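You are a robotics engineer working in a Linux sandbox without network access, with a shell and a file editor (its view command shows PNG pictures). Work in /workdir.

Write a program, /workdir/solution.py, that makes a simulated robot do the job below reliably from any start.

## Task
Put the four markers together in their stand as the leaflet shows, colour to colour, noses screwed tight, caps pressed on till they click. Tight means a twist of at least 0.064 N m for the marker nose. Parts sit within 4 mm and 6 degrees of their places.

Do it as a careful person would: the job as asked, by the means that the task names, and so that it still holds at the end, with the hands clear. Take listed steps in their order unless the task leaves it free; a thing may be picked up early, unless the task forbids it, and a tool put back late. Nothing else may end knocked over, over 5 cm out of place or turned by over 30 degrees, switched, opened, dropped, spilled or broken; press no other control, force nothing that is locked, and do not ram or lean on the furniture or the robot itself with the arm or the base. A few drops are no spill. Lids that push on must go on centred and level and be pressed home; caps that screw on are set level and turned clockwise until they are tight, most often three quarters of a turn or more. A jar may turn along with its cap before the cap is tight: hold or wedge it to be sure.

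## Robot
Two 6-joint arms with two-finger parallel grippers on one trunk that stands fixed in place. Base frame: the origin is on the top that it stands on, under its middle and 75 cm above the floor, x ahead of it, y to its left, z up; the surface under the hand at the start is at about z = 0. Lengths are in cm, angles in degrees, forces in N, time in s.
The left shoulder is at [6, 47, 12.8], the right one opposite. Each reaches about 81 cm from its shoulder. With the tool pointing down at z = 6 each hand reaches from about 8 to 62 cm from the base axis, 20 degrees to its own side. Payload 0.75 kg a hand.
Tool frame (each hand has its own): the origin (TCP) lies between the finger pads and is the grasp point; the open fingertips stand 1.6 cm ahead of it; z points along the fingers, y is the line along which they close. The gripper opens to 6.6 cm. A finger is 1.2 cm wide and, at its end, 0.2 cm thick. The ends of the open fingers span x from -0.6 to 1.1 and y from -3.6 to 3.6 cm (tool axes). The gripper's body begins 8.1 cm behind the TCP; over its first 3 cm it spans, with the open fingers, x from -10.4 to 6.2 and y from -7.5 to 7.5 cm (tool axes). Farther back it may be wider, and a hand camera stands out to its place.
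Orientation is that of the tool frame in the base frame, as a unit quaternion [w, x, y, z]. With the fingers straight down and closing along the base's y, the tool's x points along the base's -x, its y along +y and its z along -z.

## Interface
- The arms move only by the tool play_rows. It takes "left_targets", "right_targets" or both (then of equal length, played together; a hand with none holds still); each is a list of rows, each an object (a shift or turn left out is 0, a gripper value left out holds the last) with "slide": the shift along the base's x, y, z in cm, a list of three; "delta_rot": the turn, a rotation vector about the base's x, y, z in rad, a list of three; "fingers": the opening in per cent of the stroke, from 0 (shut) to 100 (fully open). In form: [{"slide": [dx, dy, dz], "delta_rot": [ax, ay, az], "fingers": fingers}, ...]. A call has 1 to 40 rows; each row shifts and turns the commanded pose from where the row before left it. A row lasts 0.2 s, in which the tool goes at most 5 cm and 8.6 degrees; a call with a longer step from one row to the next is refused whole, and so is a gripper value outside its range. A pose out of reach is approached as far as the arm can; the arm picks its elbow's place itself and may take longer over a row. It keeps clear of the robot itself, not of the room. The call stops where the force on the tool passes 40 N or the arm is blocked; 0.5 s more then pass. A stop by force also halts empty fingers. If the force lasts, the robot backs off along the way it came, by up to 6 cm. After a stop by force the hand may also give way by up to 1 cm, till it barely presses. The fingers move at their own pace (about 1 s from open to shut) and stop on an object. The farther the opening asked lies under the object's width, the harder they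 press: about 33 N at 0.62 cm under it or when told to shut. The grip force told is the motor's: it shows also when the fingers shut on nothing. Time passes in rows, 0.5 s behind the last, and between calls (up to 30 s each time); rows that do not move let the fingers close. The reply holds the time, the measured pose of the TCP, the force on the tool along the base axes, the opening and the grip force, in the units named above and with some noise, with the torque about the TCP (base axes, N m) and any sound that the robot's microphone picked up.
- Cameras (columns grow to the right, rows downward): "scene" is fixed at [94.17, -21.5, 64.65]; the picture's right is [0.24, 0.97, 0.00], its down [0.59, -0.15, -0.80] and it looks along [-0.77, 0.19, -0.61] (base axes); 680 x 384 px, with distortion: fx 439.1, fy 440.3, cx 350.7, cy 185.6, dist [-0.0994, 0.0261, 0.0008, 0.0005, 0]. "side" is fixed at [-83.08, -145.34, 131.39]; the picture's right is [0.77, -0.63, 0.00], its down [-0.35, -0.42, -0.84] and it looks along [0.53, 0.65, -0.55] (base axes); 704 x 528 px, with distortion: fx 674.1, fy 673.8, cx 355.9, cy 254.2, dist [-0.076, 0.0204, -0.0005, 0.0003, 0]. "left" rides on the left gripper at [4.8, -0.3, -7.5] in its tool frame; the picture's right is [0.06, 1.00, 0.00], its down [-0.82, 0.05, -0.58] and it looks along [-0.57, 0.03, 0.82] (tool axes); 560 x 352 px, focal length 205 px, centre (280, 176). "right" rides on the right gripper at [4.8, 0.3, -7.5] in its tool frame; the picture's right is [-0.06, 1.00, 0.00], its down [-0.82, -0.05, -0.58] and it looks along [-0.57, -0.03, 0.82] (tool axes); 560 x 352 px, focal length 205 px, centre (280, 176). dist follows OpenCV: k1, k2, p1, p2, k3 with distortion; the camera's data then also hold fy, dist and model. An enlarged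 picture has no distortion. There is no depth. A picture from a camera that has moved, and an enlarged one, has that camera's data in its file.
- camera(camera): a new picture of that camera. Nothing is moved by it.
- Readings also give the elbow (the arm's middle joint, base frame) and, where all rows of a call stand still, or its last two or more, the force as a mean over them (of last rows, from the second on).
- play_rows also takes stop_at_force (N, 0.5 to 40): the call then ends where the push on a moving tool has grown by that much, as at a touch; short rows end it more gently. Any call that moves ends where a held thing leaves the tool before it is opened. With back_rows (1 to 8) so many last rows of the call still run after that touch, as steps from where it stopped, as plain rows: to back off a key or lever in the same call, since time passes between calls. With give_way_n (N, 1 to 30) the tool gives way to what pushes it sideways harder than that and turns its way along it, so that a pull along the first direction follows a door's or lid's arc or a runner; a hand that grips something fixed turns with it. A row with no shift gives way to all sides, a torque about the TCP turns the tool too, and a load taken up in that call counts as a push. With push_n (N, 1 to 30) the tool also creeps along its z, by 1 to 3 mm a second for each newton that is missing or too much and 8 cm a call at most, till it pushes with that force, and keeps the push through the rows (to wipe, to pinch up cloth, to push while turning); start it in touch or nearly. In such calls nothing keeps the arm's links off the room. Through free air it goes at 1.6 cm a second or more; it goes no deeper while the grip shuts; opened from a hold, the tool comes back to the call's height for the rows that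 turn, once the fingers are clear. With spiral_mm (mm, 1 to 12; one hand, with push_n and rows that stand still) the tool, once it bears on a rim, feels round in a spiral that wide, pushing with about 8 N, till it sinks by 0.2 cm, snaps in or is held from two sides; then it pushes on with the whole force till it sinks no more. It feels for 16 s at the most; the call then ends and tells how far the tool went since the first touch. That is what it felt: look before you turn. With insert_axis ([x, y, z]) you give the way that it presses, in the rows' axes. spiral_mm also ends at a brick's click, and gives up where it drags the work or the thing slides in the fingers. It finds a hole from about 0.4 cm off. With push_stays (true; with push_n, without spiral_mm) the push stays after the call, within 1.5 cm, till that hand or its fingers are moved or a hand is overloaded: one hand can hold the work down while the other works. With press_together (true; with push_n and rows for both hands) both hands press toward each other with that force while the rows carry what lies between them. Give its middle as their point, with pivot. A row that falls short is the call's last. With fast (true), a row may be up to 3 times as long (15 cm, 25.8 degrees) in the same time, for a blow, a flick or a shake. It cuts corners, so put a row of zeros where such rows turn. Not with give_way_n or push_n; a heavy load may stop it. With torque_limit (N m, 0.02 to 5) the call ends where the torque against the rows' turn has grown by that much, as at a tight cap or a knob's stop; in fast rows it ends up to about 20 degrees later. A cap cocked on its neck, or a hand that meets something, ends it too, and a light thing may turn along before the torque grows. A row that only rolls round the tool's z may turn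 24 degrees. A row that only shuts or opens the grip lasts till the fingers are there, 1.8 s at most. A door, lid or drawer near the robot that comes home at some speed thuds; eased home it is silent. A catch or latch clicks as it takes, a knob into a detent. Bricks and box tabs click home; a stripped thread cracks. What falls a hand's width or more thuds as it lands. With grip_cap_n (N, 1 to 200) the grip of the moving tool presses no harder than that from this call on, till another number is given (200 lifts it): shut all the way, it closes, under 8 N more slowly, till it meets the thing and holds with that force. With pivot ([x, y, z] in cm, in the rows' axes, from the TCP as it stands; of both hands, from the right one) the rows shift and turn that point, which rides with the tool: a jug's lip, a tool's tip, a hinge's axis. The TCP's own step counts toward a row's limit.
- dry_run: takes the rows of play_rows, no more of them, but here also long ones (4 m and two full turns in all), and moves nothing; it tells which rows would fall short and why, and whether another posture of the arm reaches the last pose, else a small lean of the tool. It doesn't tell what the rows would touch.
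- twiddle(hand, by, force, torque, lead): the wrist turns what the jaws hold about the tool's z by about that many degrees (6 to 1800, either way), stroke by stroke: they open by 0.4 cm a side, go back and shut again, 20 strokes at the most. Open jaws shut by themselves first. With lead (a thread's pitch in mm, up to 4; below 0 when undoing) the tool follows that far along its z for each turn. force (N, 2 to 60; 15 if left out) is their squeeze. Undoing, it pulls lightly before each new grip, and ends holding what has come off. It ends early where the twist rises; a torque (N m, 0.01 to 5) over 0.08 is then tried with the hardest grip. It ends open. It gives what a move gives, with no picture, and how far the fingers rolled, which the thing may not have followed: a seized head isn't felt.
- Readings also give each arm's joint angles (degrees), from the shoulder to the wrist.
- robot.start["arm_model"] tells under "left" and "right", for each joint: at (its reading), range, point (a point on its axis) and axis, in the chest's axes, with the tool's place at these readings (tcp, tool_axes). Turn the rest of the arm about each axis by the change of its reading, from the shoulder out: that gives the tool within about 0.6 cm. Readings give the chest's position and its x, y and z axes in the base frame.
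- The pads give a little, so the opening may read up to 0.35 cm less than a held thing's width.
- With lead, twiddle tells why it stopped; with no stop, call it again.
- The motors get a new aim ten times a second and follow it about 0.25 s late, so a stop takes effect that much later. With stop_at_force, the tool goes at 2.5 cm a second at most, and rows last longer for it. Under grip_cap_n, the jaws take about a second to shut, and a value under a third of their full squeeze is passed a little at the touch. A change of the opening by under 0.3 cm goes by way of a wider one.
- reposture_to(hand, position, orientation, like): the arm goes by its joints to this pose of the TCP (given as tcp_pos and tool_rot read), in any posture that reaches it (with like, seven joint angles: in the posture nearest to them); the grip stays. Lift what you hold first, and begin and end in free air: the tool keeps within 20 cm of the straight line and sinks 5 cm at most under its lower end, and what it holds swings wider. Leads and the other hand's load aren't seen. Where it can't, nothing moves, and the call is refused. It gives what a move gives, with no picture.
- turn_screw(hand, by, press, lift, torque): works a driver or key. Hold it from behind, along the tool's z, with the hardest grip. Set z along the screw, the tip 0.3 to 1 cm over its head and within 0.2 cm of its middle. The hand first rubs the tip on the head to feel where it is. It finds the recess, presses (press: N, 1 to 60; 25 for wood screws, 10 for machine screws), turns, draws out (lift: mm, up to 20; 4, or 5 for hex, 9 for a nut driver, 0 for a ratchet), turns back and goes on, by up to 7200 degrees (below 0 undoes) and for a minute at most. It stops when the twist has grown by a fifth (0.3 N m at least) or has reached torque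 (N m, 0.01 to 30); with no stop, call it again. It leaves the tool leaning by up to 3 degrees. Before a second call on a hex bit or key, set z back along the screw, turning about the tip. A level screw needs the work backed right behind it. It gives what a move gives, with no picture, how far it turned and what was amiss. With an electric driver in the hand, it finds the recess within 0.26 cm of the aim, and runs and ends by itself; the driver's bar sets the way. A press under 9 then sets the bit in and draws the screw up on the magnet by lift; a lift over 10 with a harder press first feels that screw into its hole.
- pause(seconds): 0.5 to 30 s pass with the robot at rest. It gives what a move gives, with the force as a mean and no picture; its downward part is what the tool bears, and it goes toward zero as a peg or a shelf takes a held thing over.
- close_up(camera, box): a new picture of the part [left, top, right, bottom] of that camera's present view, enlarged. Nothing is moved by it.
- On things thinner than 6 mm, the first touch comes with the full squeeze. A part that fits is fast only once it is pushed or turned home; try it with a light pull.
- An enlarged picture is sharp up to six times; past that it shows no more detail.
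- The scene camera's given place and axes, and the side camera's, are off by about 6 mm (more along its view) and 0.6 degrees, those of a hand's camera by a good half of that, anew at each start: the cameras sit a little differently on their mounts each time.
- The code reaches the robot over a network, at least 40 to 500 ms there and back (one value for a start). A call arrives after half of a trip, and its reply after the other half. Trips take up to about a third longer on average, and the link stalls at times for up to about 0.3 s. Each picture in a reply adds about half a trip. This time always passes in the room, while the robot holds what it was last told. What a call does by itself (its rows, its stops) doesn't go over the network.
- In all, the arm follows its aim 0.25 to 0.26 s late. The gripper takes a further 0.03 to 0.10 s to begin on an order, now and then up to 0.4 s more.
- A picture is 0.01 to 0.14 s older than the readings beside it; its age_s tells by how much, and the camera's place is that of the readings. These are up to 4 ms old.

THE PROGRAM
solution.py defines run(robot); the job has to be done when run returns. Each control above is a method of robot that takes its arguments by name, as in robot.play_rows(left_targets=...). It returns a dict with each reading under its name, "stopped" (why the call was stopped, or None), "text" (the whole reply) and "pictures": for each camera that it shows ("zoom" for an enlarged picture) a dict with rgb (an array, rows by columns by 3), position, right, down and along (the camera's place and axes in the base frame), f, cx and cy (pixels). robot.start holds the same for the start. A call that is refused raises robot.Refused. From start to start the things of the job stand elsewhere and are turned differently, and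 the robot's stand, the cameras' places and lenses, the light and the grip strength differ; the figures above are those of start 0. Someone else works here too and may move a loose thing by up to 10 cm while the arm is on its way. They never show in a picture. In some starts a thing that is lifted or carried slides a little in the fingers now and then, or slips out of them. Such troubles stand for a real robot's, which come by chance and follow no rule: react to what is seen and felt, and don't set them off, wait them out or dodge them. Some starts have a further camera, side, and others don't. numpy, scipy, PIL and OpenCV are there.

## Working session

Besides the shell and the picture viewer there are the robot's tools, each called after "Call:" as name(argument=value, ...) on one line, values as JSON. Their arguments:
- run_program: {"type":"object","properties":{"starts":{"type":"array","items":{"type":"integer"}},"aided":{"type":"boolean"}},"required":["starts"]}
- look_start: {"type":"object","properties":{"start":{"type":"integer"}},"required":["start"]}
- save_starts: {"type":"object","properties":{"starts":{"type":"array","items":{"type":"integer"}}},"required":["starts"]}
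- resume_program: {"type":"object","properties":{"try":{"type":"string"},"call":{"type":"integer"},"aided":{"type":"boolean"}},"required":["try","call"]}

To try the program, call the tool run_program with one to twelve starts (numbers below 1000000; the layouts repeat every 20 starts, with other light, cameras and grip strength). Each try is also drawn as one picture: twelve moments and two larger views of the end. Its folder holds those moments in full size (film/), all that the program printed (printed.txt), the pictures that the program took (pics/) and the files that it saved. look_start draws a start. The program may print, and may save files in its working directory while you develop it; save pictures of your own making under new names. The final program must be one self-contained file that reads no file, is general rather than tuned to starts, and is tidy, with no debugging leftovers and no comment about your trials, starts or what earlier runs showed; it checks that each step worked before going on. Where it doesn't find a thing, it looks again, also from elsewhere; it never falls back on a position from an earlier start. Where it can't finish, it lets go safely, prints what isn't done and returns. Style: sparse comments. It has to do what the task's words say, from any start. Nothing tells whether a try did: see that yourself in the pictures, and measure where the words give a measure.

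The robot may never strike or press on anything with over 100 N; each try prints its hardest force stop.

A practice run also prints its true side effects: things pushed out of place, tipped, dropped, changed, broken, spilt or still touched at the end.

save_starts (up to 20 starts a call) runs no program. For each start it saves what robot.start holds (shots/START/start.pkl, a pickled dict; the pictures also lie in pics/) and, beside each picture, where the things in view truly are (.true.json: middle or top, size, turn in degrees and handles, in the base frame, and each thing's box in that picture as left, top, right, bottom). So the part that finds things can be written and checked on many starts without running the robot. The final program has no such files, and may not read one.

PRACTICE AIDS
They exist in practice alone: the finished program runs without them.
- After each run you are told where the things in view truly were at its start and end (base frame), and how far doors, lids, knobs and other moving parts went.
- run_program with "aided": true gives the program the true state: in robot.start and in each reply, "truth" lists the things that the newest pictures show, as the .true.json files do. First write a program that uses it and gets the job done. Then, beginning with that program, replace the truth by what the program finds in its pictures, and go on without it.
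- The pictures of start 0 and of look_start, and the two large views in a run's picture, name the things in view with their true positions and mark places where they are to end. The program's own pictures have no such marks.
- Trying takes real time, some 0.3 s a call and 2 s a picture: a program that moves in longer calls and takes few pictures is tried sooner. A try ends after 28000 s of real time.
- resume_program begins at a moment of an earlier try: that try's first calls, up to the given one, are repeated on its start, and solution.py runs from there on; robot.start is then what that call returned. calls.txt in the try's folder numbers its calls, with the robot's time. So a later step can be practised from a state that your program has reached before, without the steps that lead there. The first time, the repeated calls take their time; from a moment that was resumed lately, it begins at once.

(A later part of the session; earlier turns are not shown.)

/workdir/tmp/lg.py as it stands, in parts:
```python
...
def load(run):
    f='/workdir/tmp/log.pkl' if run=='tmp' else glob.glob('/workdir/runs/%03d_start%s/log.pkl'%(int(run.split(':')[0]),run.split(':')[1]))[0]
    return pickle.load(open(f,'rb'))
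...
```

```bash
cd /workdir; cat src/c_arm.py
```

```text
# ---------------------------------------------------------------- arms

class Chain:
    """Kinematics of one arm: turret, shoulder, elbow and a spherical wrist."""
    JOINTS = [0, 1, 3, 4, 5, 6]

    def __init__(self, start, side):
        model = start["arm_model"][side]
        point = np.array(model["point"])
        self.sign = model["axis"][0][2]
        self.base = point[1] + np.round(start["chest position"], 1)
        upper = point[3] - point[1]
        self.upper = norm(upper)
        self.crank = np.arctan2(upper[:2] @ level(self.sign * model["at"][0] * DEG)[:2], upper[2]) - model["at"][1] * DEG
        self.fore = round(norm(point[5] - point[3]), 1)
        self.hand = round(norm(np.array(model["tcp"]) - point[5]), 1)
        self.limits = np.array(model["range"])[self.JOINTS] * DEG

    def links(self, q):
        """Elbow, wrist and TCP, with the axes of forearm and tool."""
        s = self.sign
        turret = rot_z(s * q[0])
        elbow = self.base + turret @ rot_y(q[1] + self.crank)[:, 2] * self.upper
        fore = turret @ rot_y(q[1] + q[2]) @ rot_z(s * q[3])
        wrist = elbow + fore[:, 2] * self.fore
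        R = fore @ rot_y(q[4]) @ rot_z(s * q[5])
        return elbow, wrist, wrist + R[:, 2] * self.hand, fore, R

    def forward(self, q):
        _, _, p, _, R = self.links(q)
        return p, R

    def jacobian(self, q):
        elbow, wrist, p, fore, R = self.links(q)
        s = self.sign
        hinge = rot_z(s * q[0])[:, 1]
        axes = np.array([s * UP, hinge, hinge, s * fore[:, 2], fore[:, 1], s * R[:, 2]])
        at = np.array([self.base, self.base, elbow, wrist, wrist, wrist])
        return np.vstack([np.cross(axes, p - at).T, axes.T])

    def inverse(self, p, R):
        s = self.sign
        w = p - R[:, 2] * self.hand - self.base
        r, d = norm(w[:2]), norm(w)
        bend = (d * d - self.upper ** 2 - self.fore ** 2) / (2 * self.upper * self.fore)
        if abs(bend) >= 1 or r < 9:
            return None
        bend = np.arccos(bend)
        slope = np.arctan2(r, w[2]) - np.arctan2(self.fore * np.sin(bend), self.upper + self.fore * np.cos(bend))
        q1, q2, q3 = s * heading(w), slope - self.crank, bend + self.crank
        M = (rot_z(s * q1) @ rot_y(q2 + q3)).T @ R
        a, b = heading(M[:, 2]), np.arctan2(norm(M[:2, 2]), M[2, 2])
        return np.array([q1, q2, q3, s * a, b, s * heading((rot_z(a) @ rot_y(b)).T @ M[:, 0])])

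    def loads(self, q):
        """Lever of the hand's weight about each joint, in half metres."""
        elbow, wrist, _, fore, R = self.links(q)
        hand = 8 * R[:, 2]
        out = level(self.sign * q[0])
        moment = np.array([-hand[1], hand[0], 0])
        return np.array([0, (wrist + hand - self.base) @ out, (wrist + hand - elbow) @ out,
                         self.sign * moment @ fore[:, 2], moment @ fore[:, 1], 0]) / 50


# The hand as balls (x, y, z, radius) in the tool frame; a finger's y counts from its pad.
FINGER = np.array([(0.2, 0.15, 1.4, 0.3), (0.7, 0.15, 1.4, 0.3), (-0.05, 0.4, 0.6, 0.45), (0.7, 0.4, 0.6, 0.45),
                   (-0.3, 0.7, -0.5, 0.65), (0.7, 0.7, -0.5, 0.65), (-0.75, 1.2, -1.9, 0.9), (0.75, 1.2, -1.9, 0.9),
                   (-1.3, 1.6, -3.5, 1.15), (0.85, 1.6, -3.5, 1.15), (-1.9, 1.7, -5, 1.25), (1.5, 1.7, -5, 1.25),
                   (-1.2, 1.7, -6.7, 1.4), (0.6, 1.7, -6.7, 1.4)])
HAND = np.array([(x, y, -9, 2.1) for x in (-1.5, 0.5) for y in np.linspace(-6, 6, 6)]
                + [(3.3, 0, -8.6, 1), (5, 0, -8.4, 1.4), (-9.4, -1, -11.7, 3), (-9.4, 1, -11.7, 3), (-6, 0, -12.3, 1.8),
                   (-0.8, 0, -12, 3.6), (-0.8, 0, -16, 4.3), (0, 0, -20, 5)])
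PINCH = np.array([0.3, 0.0, 1.1])


class Arm:
    """One arm. Poses are true ones: readings corrected by the calibration."""

    def __init__(self, robot, side):
        self.robot, self.side = robot, side
        self.chain = Chain(robot.start, side)
        self.cal = np.zeros(18)                 # joint offsets, camera mount, sag
        self.read(robot.start)
        self.cmd = self.q.copy()                # joint command, as far as it is known
        self.way = np.zeros(6)                  # the side on which each joint's friction was last taken up
        self.stopped, self.clicked = None, False
        self.load = None                        # the held part, in the tool frame
        picture = robot.start["pictures"][side]
        R = orthonormal(np.array(robot.start["arm_model"][side]["tool_axes"]).T)
        self.eye, self.eye_axes = np.array([4.8, 0.29 * self.chain.sign, -7.48]), R.T @ camera_axes(picture)
        self.eye_shift = np.array(picture["position"]) - robot.start[side + "_tcp_pos"] - R @ self.eye

    def read(self, reply):
        self.reply = reply  #D
        q = np.array(reply[self.side + "_joint angles"])[Chain.JOINTS] * DEG
        J = self.chain.jacobian(q)[:3]
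        miss = np.array(reply[self.side + "_tcp_pos"]) - self.chain.forward(q)[0]
        self.q = q + J.T @ np.linalg.solve(J @ J.T + 400 * np.eye(3), miss)
        self.width = reply[self.side + "_width"]

    def error(self, q, cal=None):
        cal = self.cal if cal is None else cal
        return cal[:6] + cal[12:] * self.chain.loads(q)

    def pose(self, q=None, cal=None):
        q = self.q if q is None else q
        return self.chain.forward(q + self.error(q, cal))

    def camera_pose(self, q, cal=None):
        cal = self.cal if cal is None else cal
        p, R = self.pose(q, cal)
        return p + R @ (self.eye + cal[6:9]), R @ rot(cal[9:12]) @ self.eye_axes

    def held(self):
        return self.load.out_of(*self.pose())

    def balls(self, q, opening, load=None):
        elbow, wrist, p, _, R = self.chain.links(q + self.error(q))
        finger = FINGER + [0, opening / 2, 0, 0]
        balls = [finger, finger * [1, -1, 1, 1], HAND]
        if load is not None:
            balls.append(np.c_[load.at(np.linspace(0.8, load.length - 0.8, 6)), np.full(6, load.radius)])
        balls = np.vstack(balls)
        balls[:, :3] = p + balls[:, :3] @ R.T
        t = np.linspace(0.15, 1, 7)[:, None]
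        limbs = np.vstack([wrist + t * (elbow - wrist), elbow + 0.5 * t * (self.chain.base - elbow)])
        return np.vstack([balls, np.c_[limbs, np.full(14, 4.5)]])

    def body(self, q=None):
        """The arm with a margin around it, as an obstacle to the other one."""
        return Balls(self.balls(self.q if q is None else q, self.width, self.load) + [0, 0, 0, 2.5])

    def solve(self, p, R, margin=3.0):
        """Joint readings at which the tool truly has this pose, clear of limits and singularities, or None."""
        q = self.chain.inverse(np.asarray(p, float), R)
        if q is None:
            return None
        q = q - self.error(q)
        low, high = self.chain.limits.T + np.array([[1], [-1]]) * margin * DEG
        if np.any(q < low) or np.any(q > high) or q[2] < self.chain.crank + 4 * margin * DEG or q[4] < 5 * margin * DEG:
            return None
        return q

    def strain(self, q):
        """Cost of a posture: stretched out, twisted, or near a limit or a singularity."""
        bend, twist, wrist, roll = (q[2] - self.chain.crank) / DEG, q[3] / DEG, q[4] / DEG, q[5] / DEG
        return float(np.sum(np.maximum([(40 - bend) / 15, abs(twist) / 60, (38 - wrist) / 12, (wrist - 110) / 10,
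                                        (abs(roll) - 135) / 30], 0) ** 2))

    def radial(self, p):
        return heading(np.asarray(p)[:2] - self.chain.base[:2])

    def reach(self, p):
        return norm(np.asarray(p)[:2] - self.chain.base[:2])

    def band(self, q):
        """Half the width of each joint's dead band."""
        return np.array([0.14, 0.25 + 0.6 * abs(self.chain.loads(q)[1]), 0.5, 0.15, 0.2, 0.1]) * DEG

    def lead(self, q, way):
        """How far the command has to stand ahead of the joints."""
        return way * self.band(q) - np.array([0, 0.6 * self.chain.loads(q)[1], 0, 0, 0, 0]) * DEG

    def rows(self, path, pace):
        """Rows through the joint readings in path; also the command and friction state they leave."""
        rows, cmd, way, last = [], self.cmd, self.way, self.q
        for q in path:
            way = np.where(np.abs(q - last) > 0.01 * DEG, np.sign(q - last), way)
            goal = q + self.lead(q, way)
            a, b = self.chain.forward(last), self.chain.forward(q)
            n = int(max(norm(b[0] - a[0]) / pace, np.abs(q - last).max() / (11 * DEG)) + 0.999) or 1
            while True:
                aims = [cmd] + [goal + (last - q) * (1 - k / n) for k in range(1, n + 1)]
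                poses = [self.chain.forward(c) for c in aims]
                steps = [(b[0] - a[0], rotvec(b[1] @ a[1].T)) for a, b in zip(poses, poses[1:])]
                if all(norm(s) < 4.9 and norm(w) < 8.4 * DEG for s, w in steps[1:]):
                    break
                n += 1
            for s, w in steps:
                m = int(max(norm(s) / 4.9, norm(w) / (8.4 * DEG))) + 1
                rows += [{"slide": (s / m).tolist(), "delta_rot": (w / m).tolist()} for _ in range(m)]
            cmd, last = goal, q
        return rows, cmd, way

    def play(self, rows, **options):
        """Plays rows; False if they were cut short."""
        for i in range(0, len(rows), 40):
            reply = self.robot.play_rows(**{self.side + "_targets": rows[i:i + 40]}, **options)
            self.read(reply)
            self.stopped = reply["stopped"] or ("out of reach" if "out of reach" in reply["text"] else None)
            self.clicked |= bool(re.search("heard.*(snap|click)", reply["text"]))
            if self.load is not None and self.width < self.load.radius:
                self.resync()
                raise Slipped(self)
            if self.stopped:
                self.resync()
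                return False
        return True

    def resync(self):
        self.way = np.zeros(6)
        self.cmd = self.q + self.lead(self.q, self.way)

    def follow(self, path, pace=4.0, free=True, rest=0, fingers=None, **options):
        """Moves through joint readings. In free air the miss at the end corrects the command's estimate."""
        before = self.q
        rows, cmd, way = self.rows(path, pace)
        if fingers is not None:
            rows[0]["fingers"] = 100 * fingers / 6.6
        if not self.play(rows + [{} for _ in range(rest)], **options):
            return False
        self.cmd, self.way = cmd, way
        if free:
            swept = np.abs(np.diff([before] + list(path), axis=0)).sum(0) > 0.5 * DEG
            slack = self.cmd - self.q - self.lead(self.q, 0)
            band = self.band(self.q)
            self.cmd = self.q + self.lead(self.q, 0) + np.where(swept, way * band, np.clip(slack, -band, band))
        return True

    def line(self, p, R=None, start=None, step=2.0):
        """Joint readings along a straight line to the pose, or None."""
        q = self.q if start is None else start
        p0, R0 = self.pose(q)
        w = np.zeros(3) if R is None else rotvec(R @ R0.T)
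        n = int(max(norm(p - p0) / step, norm(w) / (7 * DEG))) + 1
        path = []
        for k in range(1, n + 1):
            nxt = self.solve(p0 + (p - p0) * k / n, rot(w * k / n) @ R0, margin=1.0)
            if nxt is None or np.abs(nxt - q).max() > 40 * DEG:
                return None
            q = nxt
            path.append(q)
        return path

    def slide(self, p, R=None, pace=2.0, **options):
        path = self.line(np.asarray(p, float), R, step=pace)
        if path is None:
            raise Trouble("the %s arm cannot reach that pose" % self.side)
        return self.follow(path, pace, **options)

    def settle(self, p, R, tolerance, tip=PINCH, onward=-UP, tries=3):
        """Comes to the pose with the friction taken up for a stroke along onward."""
        goal = self.solve(p, R, margin=1.0)
        if goal is None or np.abs(goal - self.q).max() > 90 * DEG:
            raise Trouble("the %s arm cannot reach that pose" % self.side)
        rate = np.linalg.lstsq(self.chain.jacobian(goal + self.error(goal)), np.r_[onward, 0, 0, 0], rcond=1e-3)[0]
        rate = np.clip(rate, -3 * DEG, 3 * DEG)
        run_up = np.where(rate < -0.02 * DEG, -1, 1) * np.maximum(0.8 * np.abs(rate), np.array([3, 6, 6, 5, 5, 5]) * DEG / 10)
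        for _ in range(tries):
            if not self.follow([goal - run_up, goal - run_up, goal - 0.4 * run_up, goal], pace=2.0, rest=1):
                raise Trouble("the %s arm was stopped: %s" % (self.side, self.stopped))
            if self.is_at(p, R, tolerance, tip, onward):
                break

    def is_at(self, p, R, tolerance, tip=PINCH, onward=-UP):
        at, axes = self.pose()
        miss = at + axes @ tip - p - R @ tip
        return norm(np.cross(miss, onward)) < tolerance and abs(miss @ onward) < 2.5 * tolerance

    def nudge(self, miss, drops, **options):
        """Fine move without turning: one row for each drop, and sideways by miss.

        The turret is left in the middle of its dead band unless it has to move."""
        before = self.q
        true = before + self.error(before)
        wrist = self.chain.links(true)[1]
        out = level(self.radial(wrist))
        side = np.cross(UP, out) * self.chain.sign
        aside = miss @ side if abs(miss @ side) > 0.035 else 0.0
        way = np.sign(aside)
        slack = self.band(before)[0] * self.reach(wrist)
        shifts = np.outer(drops, -UP)
        shifts[0] += (aside + (0.8 * way - self.way[0]) * slack) * side + (miss @ out) * out
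        as_read = self.chain.jacobian(before)[:3] @ np.linalg.pinv(self.chain.jacobian(true))[:, :3]
        shifts = np.diff(np.round(np.cumsum(shifts @ as_read.T, 0), 2), axis=0, prepend=0)
        if not self.play([{"slide": s.tolist()} for s in shifts], **options):
            return False
        moved = self.q - before
        p, R = self.chain.forward(self.cmd)
        cmd = self.chain.inverse(p + shifts.sum(0), R)
        self.cmd = self.cmd + moved if cmd is None else cmd
        way = 0.8 * way + (aside - moved[0] * self.reach(wrist)) / slack
        self.way = np.where(np.abs(moved) > 0.15 * DEG, np.sign(moved), self.way)
        self.way[0] = np.sign(moved[0]) if abs(moved[0]) > 0.04 * DEG else np.clip(way, -1, 1)
        return True

    def roll(self, by, step, **options):
        """Turns the last joint alone, by step degrees a row."""
        n = int(abs(by) / (step * DEG)) + 1
        axis = self.chain.forward(self.cmd)[1][:, 2]
        done = self.play([{"delta_rot": (axis * by / n).tolist()} for _ in range(n)], **options)
        if done:
            self.cmd[5] += by * self.chain.sign
        return done

    def grip(self, opening):
        self.play([{"fingers": float(np.clip(100 * opening / 6.6, 0, 100))}])
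        return self.width
```

```bash
cd /workdir; cat src/b_things.py src/i_plan.py
```

```text
# ---------------------------------------------------------------- things

class Box:
    def __init__(self, middle, R, half):
        self.middle, self.R, self.half = np.array(middle, float), R, np.array(half, float)

    def distance(self, P):
        d = np.abs((P - self.middle) @ self.R) - self.half
        return np.linalg.norm(np.maximum(d, 0), axis=-1) + np.minimum(d.max(-1), 0)

    def blocks(self, eye, P, grow=-0.05):
        """Whether the thing, grown by grow, lies between the eye and each point."""
        a, d = (P - self.middle) @ self.R, (eye - P) @ self.R + 1e-9
        t0, t1 = (-self.half - grow - a) / d, (self.half + grow - a) / d
        return np.maximum(np.minimum(t0, t1).max(1), 0) < np.minimum(np.maximum(t0, t1).min(1), 1)


class Balls:
    def __init__(self, balls):
        self.at, self.r = balls[:, :3], balls[:, 3]

    def distance(self, P):
        square = (P * P).sum(-1)[..., None] - 2 * P @ self.at.T + (self.at ** 2).sum(1)
        return (np.sqrt(np.maximum(square, 0)) - self.r).min(-1)

    def blocks(self, eye, P, grow=0.15):
        to = self.at - eye
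        along = unit(P - eye) @ to.T
        near = (to * to).sum(1) - along ** 2 < (self.r + grow) ** 2
        return (near & (along > 0) & (along < np.linalg.norm(P - eye, axis=1)[:, None] + 0.5 * self.r)).any(1)


class Solid:
    """A solid of revolution with its foot at o and its axis along the third column of R."""

    def __init__(self, profile, foot, axis=UP):
        self.h, self.r = np.array(profile, float).T
        self.length, self.radius = self.h[-1], self.r.max()
        self.put(foot, axis)

    def put(self, foot, axis=UP):
        self.o, self.R = np.array(foot, float), frame_along(axis)
        return self

    def moved(self, foot, axis=UP):
        return copy.copy(self).put(foot, axis)

    def raised(self, by):
        return self.moved(self.o + UP * by, self.axis)

    def out_of(self, p, R):
        """The solid in base axes, if it is given in the frame at p with axes R."""
        return self.moved(p + R @ self.o, R @ self.axis)

    def into(self, p, R):
        return self.moved((self.o - p) @ R, self.axis @ R)

    @property
    def axis(self):
        return self.R[:, 2]

    @property
    def middle(self):
        return self.at(self.length / 2)

    def at(self, h):
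        return self.o + np.multiply.outer(h, self.axis)

    def distance(self, P):
        a = (P - self.o) @ self.R
        out = np.hypot(a[..., 0], a[..., 1]) - np.interp(a[..., 2], self.h, self.r)
        past = np.abs(a[..., 2] - self.length / 2) - self.length / 2
        return np.hypot(np.maximum(out, 0), np.maximum(past, 0)) + np.minimum(np.maximum(out, past), 0)

    def blocks(self, eye, P, grow=0.06):
        a, d = (P - self.o) @ self.R, unit(eye - P) @ self.R
        flat = np.maximum((d[:, :2] ** 2).sum(1), 1e-6)
        nearest = -(a[:, :2] * d[:, :2]).sum(1) / flat
        half = np.sqrt(np.maximum((self.radius + grow) ** 2 - ((a[:, :2] + nearest[:, None] * d[:, :2]) ** 2).sum(1), 0) / flat)
        rate = np.where(np.abs(d[:, 2]) < 1e-4, 1e-4, d[:, 2])
        ends = np.sort([(-grow - a[:, 2]) / rate, (self.length + grow - a[:, 2]) / rate], 0)
        t0 = np.maximum(np.maximum(nearest - half, ends[0]), 0)
        t1 = np.minimum(np.minimum(nearest + half, ends[1]), np.linalg.norm(eye - P, axis=1))
        hit = t1 > t0
        t = t0[hit, None] + (t1 - t0)[hit, None] * np.linspace(0.03, 0.97, 9)
        X = a[hit, None] + t[..., None] * d[hit, None]
        hit[hit] = (np.hypot(X[..., 0], X[..., 1]) < np.interp(X[..., 2], self.h, self.r) + grow).any(1)
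        return hit


# For each kind: the profile as (height, radius) from the foot up, the circles that show as edges, the white stretches,
# how plain its colour is, the height of its foot over the stand's top when fitted, the heights to grip it at, and its tilt and
# the height of its foot's middle when it lies.
SHAPES = {
    "barrel": dict(profile=[(0, 1.05), (0.08, 1.12), (7.9, 1.12), (7.92, 1.15), (8.6, 1.15), (8.62, 0.98), (9.5, 0.98)],
                   circles=[(0.02, 1.1), (1.11, 1.12), (3.94, 1.12), (7.92, 1.15), (9.5, 0.98), (9.5, 0.79)],
                   white=[(1.11, 3.94), (7.92, 9.5)], plain=0.25, seat=-2.95, grips=(6.6, 7.6), lying=(90, 1.135)),
    "cartridge": dict(profile=[(0, 0.61), (0.04, 0.65), (10.3, 0.65), (10.6, 0.42)],
                      circles=[(0.02, 0.64), (9.38, 0.65), (10.6, 0.42)],
                      white=[(9.38, 10.6)], plain=0.5, seat=-2.6, grips=(8.9, 8.0), lying=(90, 0.65)),
    "nose": dict(profile=[(0, 1.28), (2.45, 1.28), (2.65, 1.1), (2.66, 0.85), (3.7, 0.85), (5.1, 0.45), (5.12, 0.3),
                          (5.5, 0.28), (6.0, 0.12)],
                 circles=[(0, 1.28), (2.5, 1.25)], white=[], plain=0.8, seat=5.72, grips=(1.7,), lying=(108, 2.0)),
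    "cap": dict(profile=[(0, 1.18), (3.85, 1.18), (4.0, 1.03)],
                circles=[(0, 1.18), (3.92, 1.12)], white=[], plain=0.8, seat=8.45, grips=(2.4,), lying=(90, 1.18)),
}


class Part(Solid):
    def __init__(self, kind, colour, foot=(0, 0, 0), axis=UP):
        self.kind, self.colour, self.shape = kind, colour, SHAPES[kind]
        super().__init__(self.shape["profile"], foot, axis)

    def __str__(self):
        return "%s %s" % (self.colour, self.kind)

    @property
    def key(self):
        return self.kind, self.colour

    @property
    def tall(self):
        return self.kind in KINDS[:2]

    @property
    def upright(self):
        return self.axis[2] > 0.9

    @property
    def askew(self):
        return self.axis[2] < np.cos(4 * DEG)

    def reversed(self):
        return self.moved(self.at(self.length), -self.axis)

    def standing(self, xy, floor=0.0):
        return self.moved([xy[0], xy[1], floor])

    def lying(self, xy, yaw, floor=0.0):
        """The part on its side, with its middle over xy and its top toward yaw."""
        tilt, height = self.shape["lying"]
        axis = level(yaw) * np.sin(tilt * DEG) + UP * np.cos(tilt * DEG)
        return self.moved([*(xy[:2] - axis[:2] * self.length / 2), floor + height], axis)

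    def outline(self, eye, gap=0.16):
        """Edge points seen from the eye, their tangents, outward directions and the expected step in brightness outward."""
        seen = (eye - self.o) @ self.R
        far, toward = norm(seen[:2]), heading(seen)
        P, T, N = [], [], []
        for h0, r0, h1, r1 in zip(self.h, self.r, self.h[1:], self.r[1:]):
            slope = (r1 - r0) / (h1 - h0)
            c = (r0 + slope * (seen[2] - h0)) / max(far, 1e-6)
            if h1 - h0 < 0.25 or abs(c) >= 0.98:
                continue
            t = np.linspace(0, 1, int((h1 - h0) / gap) + 3)[1:-1, None]
            for a in toward + np.arccos(c) * np.array([-1, 1]):
                P.append((r0 + t * (r1 - r0)) * level(a) + (h0 + t * (h1 - h0)) * UP)
                T.append(np.tile(unit(slope * level(a) + UP), (len(t), 1)))
                N.append(np.tile(level(a), (len(t), 1)))
        for h, r in self.shape["circles"]:
            out = circle(int(2 * np.pi * r / gap))
            P.append(r * out + h * UP)
            T.append(np.cross(UP, out))
            N.append(out)
        P, T, N = self.o + np.vstack(P) @ self.R.T, np.vstack(T) @ self.R.T, np.vstack(N) @ self.R.T
        keep = ~self.blocks(eye, P, -0.03)
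        return P[keep], T[keep], N[keep], np.zeros(keep.sum())

    def skin(self, gap):
        """Patches of the coloured surface in the part's own axes: their middles, and their normals times their areas."""
        if gap in self.shape:
            return self.shape[gap]
        h, r = np.r_[0, self.h, self.length], np.r_[0, self.r, 0]
        P, A = [], []
        for h0, r0, h1, r1 in zip(h, r, h[1:], r[1:]):
            n = int(np.hypot(h1 - h0, r1 - r0) / gap + 0.7)
            for t in (np.arange(n) + 0.5) / max(n, 1):
                height, radius = h0 + t * (h1 - h0), r0 + t * (r1 - r0)
                if not any(low < height <= high for low, high in self.shape["white"]):
                    out = circle(int(2 * np.pi * radius / gap) + 3) @ rot_z(2.4 * len(P))
                    P.append(radius * out + height * UP)
                    A.append(((h1 - h0) * out - (r1 - r0) * UP) * 2 * np.pi * radius / (n * len(out)))
        return self.shape.setdefault(gap, (np.vstack(P), np.vstack(A)))

    def hull(self, grow=0.0):
        return self.o + np.vstack([(r + grow) * circle(12) + (h + grow * np.sign(h - 1)) * UP
                                   for h, r in zip(self.h, self.r)]) @ self.R.T


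def rectangle(middle, R, half, gap=0.5):
    """Points on the rim of a rectangle in the xy plane of R, and the outward directions there."""
    P, N = [], []
    for k, s in itertools.product((0, 1), (-1, 1)):
        along = np.linspace(-0.95, 0.95, int(2 * half[1 - k] / gap))[:, None] * half[1 - k] * R[:, 1 - k]
        P.append(middle + s * half[k] * R[:, k] + along)
        N.append(np.tile(s * R[:, k], (len(along), 1)))
    return np.vstack(P), np.vstack(N)


class Easel(Box):
    """The leaflet, an A3 sheet that leans back; o is the middle of its lower edge."""

    def __init__(self, xy, yaw, width=42.0):
        self.o, self.R = np.array([xy[0], xy[1], 0.7]), rot_z(yaw) @ rot_y(-62 * DEG)
        self.half = np.array([15.3, width / 2, 1.0])

    @property
    def middle(self):
        return self.o + self.R @ [14.4, 0, -1]

    def outline(self, eye):
        P, N = rectangle(self.o + 14.85 * self.R[:, 0], self.R, (14.85, 21))
        return P, np.cross(self.R[:, 2], N), N, -np.ones(len(P))


class Board(Box):
    """A wooden plate with two rails on it (the rack) or eight pegs."""
    TOP, SIZE = 0.8, (24.0, 14.0)

    def __init__(self, xy, yaw, rails):
        super().__init__([xy[0], xy[1], 0], rot_z(yaw), [self.SIZE[0] / 2, self.SIZE[1] / 2, self.TOP])
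        self.rails = rails
        self.slots = self.middle + np.array([[(x, y, self.TOP) for x in (-8.7, -2.9, 2.9, 8.7)] for y in (-3.5, 3.5)]) @ self.R.T
        if rails:
            self.fittings = [Box(row.mean(0), self.R, [11, 2, 2]) for row in self.slots]
        else:
            self.fittings = [Balls(np.c_[self.slots.reshape(-1, 3) + 0.2 * UP, np.full(8, 0.75)])]


class Stand(Box):
    TOP, PITCH, ASIDE, RING = 3.7, 6.6, 0.6, 2.17

    def __init__(self, xy, yaw):
        self.o, self.R = np.array([xy[0], xy[1], self.TOP]), rot_z(yaw)
        self.half = np.array([13.5, 4.0, self.TOP / 2])
        self.colours = []

    @property
    def middle(self):
        return self.o - UP * self.TOP / 2

    def socket(self, i):
        return self.o + self.R @ [(i - 1.5) * self.PITCH, self.ASIDE, 0]

    def rings(self, r, n):
        return np.array([self.socket(i) + r * circle(n) for i in range(4)])

    def outline(self, eye):
        rim, out = rectangle(self.o, self.R, self.half)
        P, N = np.vstack([*self.rings(self.RING, 40), rim]), np.vstack([circle(40)] * 4 + [out])
        return P, np.cross(UP, N), N, np.r_[np.ones(160), np.zeros(len(rim))]


# The lamp post and the arms' feet; and the end of the table beyond the work area, which is left alone.
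FIXTURES = [Solid([(0, 6), (5, 6), (11, 4)], (0, 0, 0)), Solid([(0, 2.6), (80, 2.6)], (0, 0, 7), (-0.45, 0, 1))]
FIXTURES += [Solid([(0, 11.5), (2, 11.5), (2.1, 7.5), (14, 7.5)], (6, y, 0)) for y in (-47, 47)]
TABLE_END = Box([45, 71, 0], np.eye(3), [28, 27, 13])


# ---------------------------------------------------------------- choosing grips, viewpoints and spare places

LEANS = {0: 0, 15: 0.2, 28: 0.8, 40: 1.6, 52: 2.6, 66: 4.2, -48: 5, 90: 4.2, 110: 4.8, 128: 5.5}     # degrees: cost
HOVER = 1.5                                     # over the mouth, for the last look before going in


def gripped(part, h, lean, pinch=PINCH):
    """The part in the tool frame, pinched at the height h with the tool leaning from its axis."""
    axis = attitude(0, lean)[2]
    return part.moved(pinch - h * axis, axis)


def grip_height(load):
    return (PINCH - load.o) @ load.axis


def opening_for(part):
    return 2 * part.radius + 1.5


def standoff(load):
    """How far back along its axis the tool is well clear of the part."""
    return 3.8 - load.hull()[:, 2].min()


def tool_pose(load, target, spin):
    """The tool's pose that has its load at the target, turned by spin about the target's axis."""
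    y = unit(np.array([0, 1, 0]) - load.axis[1] * load.axis)
    e = level(0) if target.upright else -UP
    e = unit(e - (e @ target.axis) * target.axis)
    R = np.array([e, np.cross(target.axis, e), target.axis]).T @ rot_z(spin) @ np.array([np.cross(y, load.axis), y, load.axis])
    return target.o - R @ load.o, R


def crowding(gaps):
    """Cost of each pose from the gaps around the arm's balls; infinite where they are too small."""
    finger = np.arange(gaps.shape[-1]) < 2 * len(FINGER)
    cost = (np.maximum(1 - gaps / np.where(finger, 1.5, 3.0), 0) ** 2 * np.where(finger, 1.0, 2.0)).sum(-1)
    return np.where((gaps > np.where(finger, 0.0, 0.6)).all(-1), cost, np.inf)


class Planner(Room):
    def __init__(self, robot):
        super().__init__(robot)
        self.fitted = set()                     # the parts that are in the stand

    def column(self, colour):
        return [self.parts[kind, colour] for kind in KINDS if (kind, colour) in self.fitted]

    def socket(self, colour):
        return self.stand.socket(self.stand.colours.index(colour))

    def square_up(self):
        """Puts the fitted parts where the stand holds them."""
        for key in self.fitted:
            part = self.parts[key]
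            z = Stand.TOP + part.shape["seat"] if part.tall else part.o[2]
            self.parts[key] = part.moved([*self.socket(part.colour)[:2], z], part.axis if part.askew else UP)

    def on_axis(self, colour, z):
        """The point at that height on the axis of a marker, or of its socket."""
        column = self.column(colour)
        if not column:
            return np.r_[self.socket(colour)[:2], z]
        guide = column[2] if len(column) > 2 and z > column[2].o[2] and not column[2].askew else column[0]
        return guide.at((z - guide.o[2]) / guide.axis[2])

    def seat(self, part):
        return part.moved(self.on_axis(part.colour, Stand.TOP + part.shape["seat"]))

    def mouth(self, part):
        """The part upright, with its foot level with the top of what it goes into or onto."""
        below = SHAPES["nose" if part.kind == "cap" else "barrel"]
        z = Stand.TOP if part.kind == "barrel" else Stand.TOP + below["seat"] + below["profile"][-1][0]
        return part.moved([*self.on_axis(part.colour, min(z, 13))[:2], z])

    def release(self, load):
        """Where the load is let go: the fingers cannot follow a cartridge into its barrel."""
        if load.kind != "cartridge":
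            return self.seat(load)
        return self.mouth(load).raised(1.3 + 0.5 * abs(load.axis[0]) - grip_height(load))

    def first_hover(self, load):
        """A height over the mouth at which the load clears the other markers."""
        return {"barrel": 7.7 if self.fitted else 3.0, "nose": 5.5}.get(load.kind, 3.0)

    def best_spin(self, arm, load, target, rise, skip=()):
        """Cost and spin of the best way to have the load at the target, with room to back off and to lift; or None."""
        back, options = standoff(load), []
        for spin in np.arange(0, 360, 15) * DEG if arm.reach(target.o) < 85 else []:
            p, R = tool_pose(load, target, spin)
            if R[2, 2] > -0.3 or abs(R[2, 1]) > 0.3:
                continue
            path = []
            for away in (UP * rise, 0, -back * R[:, 2]):
                q = arm.solve(p + away, R)
                if q is None or path and np.abs(q - path[-1]).max() > 45 * DEG:
                    break
                path.append(q)
            else:
                options.append((max(map(arm.strain, path)) + 8 * R[2, 1] ** 2, spin, path))
        if not options:
            return None
        gaps = self.gaps(arm, [q for option in options for q in option[2]], opening_for(load), self.things(skip))
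        costs = crowding(gaps).reshape(-1, 3).max(1) + [option[0] for option in options]
        return (costs.min(), options[costs.argmin()][1]) if np.isfinite(costs.min()) else None

    def way_in(self, arm, load, skip=()):
        release = self.release(load)
        return self.best_spin(arm, load, release, self.mouth(load).o[2] + self.first_hover(load) - release.o[2], skip)

    def grips(self, part, skip=()):
        """The ways to take hold of a part, as cost, arm, load and spin, the cheapest first."""
        found = []
        for arm, lean, (k, h) in itertools.product(self.arms.values(), LEANS, enumerate(part.shape["grips"])):
            load = gripped(part, h, lean * DEG)
            way = self.best_spin(arm, load, part, 3.5, [part, *skip])
            if way:
                found.append((way[0] + 0.4 * k + LEANS[lean], arm, load, way[1]))
        return sorted(found, key=lambda grip: grip[0])

    def direct(self, grips, skip=()):
        """The best of the grips with which the part can go straight into the stand, or None."""
        best = None
        for cost, arm, load, spin in grips:
            if best and cost > best[0]:
                break
            way = self.way_in(arm, load, skip)
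            if way and (best is None or cost + way[0] < best[0]):
                best = cost + way[0], arm, load, spin
        return best

    def spare_places(self, part, skip):
        """Poses in which the part could rest on the free table, the roomiest first."""
        spots = table_grid(2.0, 0.5, (12, -38), (48, 34)).reshape(-1, 3)
        room = np.min([thing.distance(spots) for thing in self.things(skip)], 0)
        cost = np.maximum(8 - room, 0) + 0.12 * np.linalg.norm(spots[:, :2] - [24, 0], axis=1)
        chosen = []
        for k in np.argsort(cost):
            if len(chosen) < 10 and room[k] > 3.5 and all(norm(spots[k] - spots[i]) > 7 for i in chosen):
                chosen.append(k)
        yield from (part.standing(spots[k]) for k in chosen)
        for k, yaw in itertools.product(chosen[:5], np.arange(0, 360, 45) * DEG):
            if room[k] > part.length / 2 + 2:
                yield part.lying(spots[k], yaw)

    def detour(self, part, grips, limit=np.inf):
        """A grip and a spare place from which the part can then go into the stand: cost, grip, place and spin there."""
        best, tried = None, 0
        for rest in self.spare_places(part, [part]):
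            ways = [(grip, self.best_spin(grip[1], grip[2], rest, 3.5, [part])) for grip in grips[:8]]
            ways = [(grip[0] + way[0], grip, way[1]) for grip, way in ways if way]
            onward = ways and self.direct(self.grips(rest, [part]), [part])
            if onward:
                cost, grip, spin = min(ways, key=lambda way: way[0])
                cost = max(cost, onward[0])
                if cost < limit:
                    best, limit = (cost, grip, rest, spin), cost
                tried += 1
                if tried == 4:
                    break
        return best

    def vantage(self, eyes, at, shown, bias, busy=(), skip=(), near=22):
        """Sends one of the hands to a side view of the points shown and returns it; bias gives the cost of each heading."""
        options, clear = [], []
        for eye, yaw, far, rise, off in itertools.product(eyes, np.arange(0, 360, 15) * DEG, (1, 1.4, 1.9),
                                                          (22 * DEG, 38 * DEG), (14 * DEG, 32 * DEG)):
            R = attitude(yaw, np.pi / 2 - rise - off)
            C = at - near * far * (level(yaw) * np.cos(rise) - UP * np.sin(rise))
            q = eye.solve(C - R @ eye.eye, R) if bias(yaw) < 9 else None
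            if q is not None:
                options.append((bias(yaw) + 2 * far + rise + off + 0.5 * eye.strain(q) + 0.3 * np.abs(q - eye.q).max(), eye, q, C))
        for cost, eye, q, C in sorted(options, key=lambda option: option[0]):
            if len(clear) > 5 and cost > clear[5][0]:
                break
            other = self.partner(eye)
            poses = list(busy) or [other.q]
            if self.clearance(eye, [q], 6.6, self.things() + [other.body(pose) for pose in poses])[0] > 2:
                screens = [Balls(other.balls(pose, other.width)[2 * len(FINGER):]) for pose in poses] + self.things(skip)
                clear.append((cost + 12 * np.any([thing.blocks(C, shown) for thing in screens], 0).mean(), eye, q))
                clear.sort(key=lambda option: option[0])
        for _, eye, q in clear[:6]:
            if self.move(eye, q, 6.6):
                return eye
        return None

    def strokes(self, nose):
        """The best arm and grip for screwing the nose, with the spins from which and to which a stroke turns."""
        best = np.inf, None
        for arm, lean in itertools.product(self.arms.values(), np.array([0, 12, 24, 36]) * DEG):
            load = gripped(nose, nose.shape["grips"][0], lean, PINCH - [0.15, 0, 0])
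            most = 150 if lean == 0 else 80
            spins = arm.radial(nose.o) + np.arange(most, -most - 1, -10) * DEG
            path = [arm.solve(*tool_pose(load, nose.raised(0.8), spin)) for spin in spins]
            costs = np.full(len(path), np.inf)
            for k, q in enumerate(path):
                if q is not None and (k == 0 or path[k - 1] is None or np.abs(q - path[k - 1]).max() < 25 * DEG):
                    low = arm.solve(*tool_pose(load, self.seat(nose), spins[k]))
                    gaps = self.gaps(arm, [q if low is None else low], opening_for(nose), self.things(self.column(nose.colour)))
                    costs[k] = crowding(gaps)[0] + arm.strain(q * [1, 1, 1, 1, 1, 0])
            for a, b in itertools.combinations(range(len(path)), 2):
                cost = costs[a:b + 1].max() + 36 / (b - a) + lean / (15 * DEG)
                p, R = tool_pose(load, nose.raised(0.8), (spins[a] + spins[b]) / 2) if cost < best[0] else (None, None)
                if p is not None and b - a > 3 and arm.solve(p - standoff(load) * R[:, 2], R) is not None:
                    best = cost, (arm, load, spins[a], spins[b])
        if best[1] is None:
            raise Trouble("no hand can turn the %s" % nose)
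        return best[1]
```

```bash
cd /workdir; cat tmp/n.sh; tmp/n.sh 20 230 | grep -n -A14 "^ 498.1" | cut -c1-260; echo; tmp/n.sh 20 224 | tail -32 | cut -c1-260; ls runs/020_start230; awk 'NR>=280 && NR<=292' runs/020_start230/calls.txt | cut -c1-300
```

```text
#!/bin/bash
# n.sh run start [from clock] [to clock]
awk -v a=${3:-0} -v b=${4:-99999} '$1>=a && $1<=b' /workdir/runs/$(printf %03d $1)_start$2/notes.txt | grep -v "  rack\|guesses\|^ *[0-9.]* #[0-9]* p[0-9]*   stand" | sed 's/stopped in row \([0-9]*\) ([a-z]* hand): the force on the tool changed[^[]*got/STOP\1/; s/  */ /g' | cut -c1-190
63: 498.1 #282 p53 REL U +1 p22 L0.2 w2.44/2.37 g33 gone 69 [2.6, 0.0, 22.9] [-0.3 -0.2 -2.4] [2.6, 1.1, 24.2] [-0.7 0.3 -2.4] | 274 barrel 113 t0 z 12.4 [[33.7, -10.5]]
64- 516.2 #290 p54 REL U +1 p22 L0.2 w0.02/0.02 g21 gone 41 d): the torque g [0.7, -0.1, 2.3] [-0.2 0.1 -4.7] [-0.3, -0.5, -0.5] [ -0.1 0.3 -10.4] [] [[33.7, -10.5]]
65- 521.9 #293 p54 ! ['heard: thud, thud'] None
66- 531.3 #298 p55 REL U -1 p26 LNone w0.00/0.00 g26 gone -60 [0.4, 0.2, 1.4] [ 0. -0. -2.8] [-5.4, -8.2, 25.9] [-0.3 0.2 -8.8] [] [[30.9, -12.8]]
67- 546.9 #306 p56 REL U +1 p28 L0.2 w0.03/0.03 g26 gone 69 [0.5, 0.0, 2.1] [-0.2 0.1 -4.7] [-2.9, -11.1, 31.5] [-0. 0.1 -8.8] [] [[30.9, -12.8]]
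68- 562.8 #314 p57 REL U +1 p28 L0.2 w0.00/0.00 g26 gone 69 [-0.7, -0.1, 2.3] [-0.1 0.1 -4.9] [-1.7, -9.8, 24.8] [ 0.2 0.1 -8.8] [] [[30.9, -12.8]]
69- 577.4 #322 p58 REL U -1 p26 LNone w0.00/0.00 g26 gone -60 [0.1, 0.0, 1.9] [-0.2 0. -3.1] [-4.7, -8.5, 22.7] [-0.4 0.2 -8.8] [] [[30.9, -12.8]]
70- 591.8 #330 p59 REL U +1 p22 L0.13 w0.00/0.00 g26 gone 69 [-0.5, 0.6, 1.3] [-0. -0.1 -1.7] [-2.4, -5.9, 19.2] [-0.2 0. -8.8] [] [[30.9, -12.8]]
71- 606.1 #338 p60 REL U +1 p22 L0.13 w0.00/0.00 g26 gone 69 [-0.5, 1.1, 2.6] [ 0.1 0.1 -1.6] [-2.6, -8.3, 17.9] [-0. 0.2 -8.8] [] [[31.0, -12.9]]
72- 620.4 #346 p61 REL U -1 p26 LNone w0.02/0.02 g26 gone -60 [0.5, 0.6, 2.5] [-0.1 0.1 -2.9] [-5.1, -7.1, 24.6] [-0.2 0.2 -8.8] [] [[31.0, -12.9]]
73- 635.2 #354 p62 REL U +1 p28 L0.13 w0.00/0.00 g26 gone 69 [0.3, 0.5, 1.4] [-0.2 0. -1.7] [-1.5, -6.6, 20.0] [-0.2 0.1 -8.8] [] [[31.0, -12.9]]
74- 650.4 #362 p63 REL U +1 p28 L0.13 w0.00/0.00 g26 gone 68 [-0.2, 1.0, 2.4] [ 0.1 -0. -1.9] [-3.1, -9.1, 25.2] [ 0. 0. -8.8] [] [[31.0, -12.9]]
75- 664.9 #370 p64 REL U -1 p26 LNone w0.00/0.00 g26 gone -60 [0.1, 0.2, 0.3] [-0.1 0.1 -2.9] [-4.2, -7.1, 24.1] [-0.3 0.3 -8.8] [] [[31.0, -12.9]]
76- 679.5 #378 p65 REL U +1 p28 L0.16 w0.00/0.00 g26 gone 69 [0.6, -0.5, 2.1] [-0.1 0.1 -1.7] [-2.4, -9.3, 22.2] [-0.2 0.2 -8.8] [] [[31.0, -12.9]]
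77- 681.1 #379 p65 ! [] stopped in row 3 (right hand): the force on the tool passed its limit at 40 N (the readings are from after the stop); the commanded pose is now the measured one

 219.0 #116 p36 align [0.84 1. 0.82 0.86] agree 0.97 slid [-0.02 0.01 -0.01] tilt [ 0.04 -0.14] miss [-0.43 -0.19 5.48] tool [-0.01 0. -0.04]
 224.8 #120 p38 align [0.86 1. 0.85 0.83] agree 0.98 slid [-0.02 -0.01 0.04] tilt [-0.27 0.21] miss [ 0.12 -0.02 1.44] tool [-0.02 0.02 -0.01]
 229.5 #123 p38 over [-0.13 0.28 -2.83]
 232.1 #124 p38 enter [-0.06 0.31 2.02] STOP7 [0.0, 0.6, 0.7]
 233.5 #127 p40 align [0.84 1. 0.88 0. ] agree 0.96 slid [ 0.03 0.01 -0.03] tilt [-0.18 -0.18] miss [ 0. 0. -0.22] tool [ 0. 0.03 -0.06]
 238.2 #130 p41 inspect green nose [0. 0.04 0.61] [ 0.04 -0.04] merit 0.78 agree 0.97
 238.2 #130 p41 screw green nose left lean 36 10.635594359961319 -109.36440564003867
 244.5 #133 p42 sight green nose [ 0.03 -0. -0. ] share 0.81
 249.1 #135 p42 at grip [-0. -0.14 0.1 ]
 261.8 #140 p42 stroke 8 119 of 120 False w 2.47 [-0.22 -0.4 -0.05] 
 278.3 #146 p42 stroke 8 119 of 120 False w 2.43 [-0.26 -0.32 -0.22] 
 297.0 #153 p42 stroke 8 119 of 120 False w 2.43 [-0.2 -0.57 -0.29] 
 315.8 #160 p42 stroke 8 119 of 120 False w 2.48 [-0.15 -0.37 -0.27] 
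 334.5 #167 p42 stroke 8 120 of 120 False w 2.42 [-0.24 -0.32 -0.27] 
 352.7 #174 p42 stroke 8 119 of 120 False w 2.42 [-0.12 -0.42 -0.28] 
 370.9 #181 p42 stroke 8 119 of 120 False w 2.48 [-0.14 -0.33 -0.51] 
 389.1 #188 p42 stroke 8 119 of 120 False w 2.43 [-0.28 -0.37 -0.1 ] 
 405.6 #194 p42 stroke 8 119 of 120 False w 2.41 [-0.08 -0.37 -0.48] 
 422.4 #200 p42 stroke 8 119 of 120 False w 2.52 [-0.08 -0.4 -0.49] 
 441.0 #207 p42 stroke 8 119 of 120 False w 2.45 [-0.04 -0.2 -0.3 ] 
 457.3 #214 p42 stroke 16 45 of 80 True w 2.50 [ 0.57 -0.89 -0.3 ] stopped in row 12 (left hand): the torque grew by the amount
 473.1 #221 p42 stroke 16 77 of 80 False w 2.40 [ 0.18 -0.54 -0.15] 
 489.9 #228 p42 stroke 16 48 of 80 True w 2.42 [ 0.65 -0.66 -0.28] stopped in row 13 (left hand): the torque grew by the amount
 496.2 #233 p43 inspect green nose [-0.02 -0.02 0.03] [-0.12 0.09] merit 0.83 agree 0.93
 496.2 #234 p44 REL after screw | 0 barrel 160 t0 z 12.4 [[35.4, 0.2]]
 499.7 #236 p45 sight green nose [-0.02 -0.01 -0.01] share 0.82
 508.0 #240 p45 at grip [-0.04 0.21 0.19]
 521.6 #247 p46 REL U +1 p22 L0.15 w1.56/1.61 g27 gone 50 ): the torque gr [2.4, -4.0, 8.2] [ 0.3 -0. -0. ] [1.1, -0.9, 6.4] [ 0.7 -1.3 0. ] | 2 barrel 108 t5 z 12.4 [[35.4, 0.2]]
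 536.8 #255 p47 REL U +1 p22 L0.15 w1.57/1.57 g27 gone 41 ): the torque gr [2.8, -4.5, 8.6] [ 0.1 -0.1 -0. ] [0.9, -0.8, 5.2] [ 0.7 -0.8 0.1] | 0 barrel 59 t0 z 12.4 [[35.4, 0.2]]
 550.9 #263 p48 REL U -1 p26 LNone w1.56/1.57 g27 gone -57 [2.0, -0.5, 14.1] [ 0.2 -0.4 0. ] [-8.9, 12.4, 27.1] [ 1.2 -0.7 0. ] | 328 barrel 78 t3 z 12.4 [[35.4, 0.2]]
 554.5 #265 p48 ! [] stopped in row 5 (left hand): the force on the tool passed its limit at 40 N (the readings are from after the stop); the commanded pose is now the measured one
 554.5 #265 p48 TROUBLE the left arm was stopped: stopped in row 5 (left hand): the force on the tool passed its limit at 40 N (the readings are from after the stop); the commanded pose is n
calls.txt
film
film.png
log.pkl
notes.txt
pics
printed.txt
solution.py
280 497.0 s play_rows
281 498.1 s play_rows
282 498.2 s camera
283 499.8 s play_rows
284 501.9 s play_rows
285 503.6 s play_rows
286 505.1 s play_rows
287 507.4 s play_rows
288 510.6 s play_rows
289 516.2 s play_rows
290 516.4 s camera
291 517.6 s play_rows
292 520.3 s play_rows
```

```bash
cd /workdir; cat exp/log.py | head -70; cat > tmp/e7.py <<'E'
import pickle,sys
L=pickle.load(open('runs/%s/log.pkl'%sys.argv[1],'rb'))
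print(type(L), len(L))
x=L if isinstance(L,list) else L.get('calls')
a,b=int(sys.argv[2]),int(sys.argv[3]); side=sys.argv[4]
for i in range(a,b):
    c=x[i]
    if i==a: print(type(c), c.keys() if hasattr(c,'keys') else [type(k) for k in c])
E
timeout 60 python3 tmp/e7.py 020_start230 280 290 right
```

```text
import pickle, time, traceback
np.set_printoptions(precision=2, suppress=True, linewidth=250)
DEV=dict(job=None,clock=0,calls=0,log=[],lines=[],truth=None)
def note(*a):
    DEV['lines'].append('%6.1f #%d p%d '%(DEV['clock'],DEV['calls'],len(DEV['log'])-1)+' '.join(map(str,a)))
    if a[0]=='TROUBLE':
        DEV['troubles']=DEV.get('troubles',0)+1
        if DEV['troubles']>MAX_TROUBLES: raise RuntimeError('dev cap')
MAX_TROUBLES=5
def watch(job): DEV['job']=job
def _state(j):
    st=j.stand
    return dict(arms={k:dict(q=a.q.copy(),width=a.width,cal=a.cal.copy(),load=a.load and (a.load.kind,a.load.colour,a.load.o.copy(),a.load.axis.copy())) for k,a in j.arms.items()},
        stand=st and (st.o.copy(),heading(st.R[:,0]),list(st.colours)),parts=[(*k,v.o.copy(),v.axis.copy()) for k,v in j.parts.items()],fitted=set(j.fitted),
        easel=(j.easel.o.copy(),heading(j.easel.R[:,0])),boards=[(b.middle,heading(b.R[:,0]),b.rails) for b in j.boards],tables=j.tables,backdrop=j.backdrop)
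class Spy:
    def __init__(s, robot): s.r=robot; s.start=robot.start; s.Refused=robot.Refused
    def play_rows(s, **k):
        DEV['calls']+=1;r=s.r.play_rows(**k); DEV['clock']=r['clock']
        h=[l for l in r['text'].split('\n') if 'heard' in l or 'out of reach' in l]
        if h or r['stopped'] and not('stop_at_force' in k or 'torque_limit' in k): note('    !',h,r['stopped'])
        return r
    def keep(s, r, cam, name):
        DEV['calls']+=1;p=dict(r['pictures'][name]); p['rgb']=cv2.imencode('.jpg',p['rgb'],[cv2.IMWRITE_JPEG_QUALITY,93])[1]
        DEV['log'].append(dict(cam=cam,pic=p,clock=DEV['clock'],call=DEV['calls'],truth=r.get('truth'),**_state(DEV['job'])))
        return r
    def camera(s, camera): return s.keep(s.r.camera(camera=camera), camera, camera)
    def close_up(s, camera, box): return s.keep(s.r.close_up(camera=camera, box=box), camera, 'zoom')
_look=Room.look
def _look2(self,*a,**k):
    v=_look(self,*a,**k);v.entry=DEV['log'][-1];return v
Room.look=_look2
_refine=refine
def refine(views,bodies,reaches,others=()):
    r=_refine(views,bodies,reaches,others)
    for v,_ in views:
        if hasattr(v,'entry'): v.entry['fit']=(v.C.copy(),v.R.copy(),[(b.kind,b.colour,b.o.copy(),b.axis.copy()) for b,_ in bodies if isinstance(b,Part)],DEV['job'].stand and (DEV['job'].stand.o.copy(),heading(DEV['job'].stand.R[:,0])))
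    return r
_run=run
def run(robot):
    t0=time.time()
    try: _run(Spy(robot))
    except Exception: note(traceback.format_exc());print(traceback.format_exc()[-600:])
    finally:
        print('clock %.0f cpu %.0f real %.0f pics %d'%(DEV['clock'],time.process_time(),time.time()-t0,len(DEV['log'])))
        open('notes.txt','w').write('\n'.join(DEV['lines'])+'\n')
        st=dict(robot.start);st['pictures']={k:{**p,'rgb':np.zeros(p['rgb'].shape,np.uint8)} for k,p in st['pictures'].items()}
        pickle.dump((st,DEV['log']),open('log.pkl','wb'))
<class 'tuple'> 2Traceback (most recent call last):
  File "/workdir/tmp/e7.py", line 4, in <module>
    x=L if isinstance(L,list) else L.get('calls')
                                   ^^^^^
AttributeError: 'tuple' object has no attribute 'get'
```

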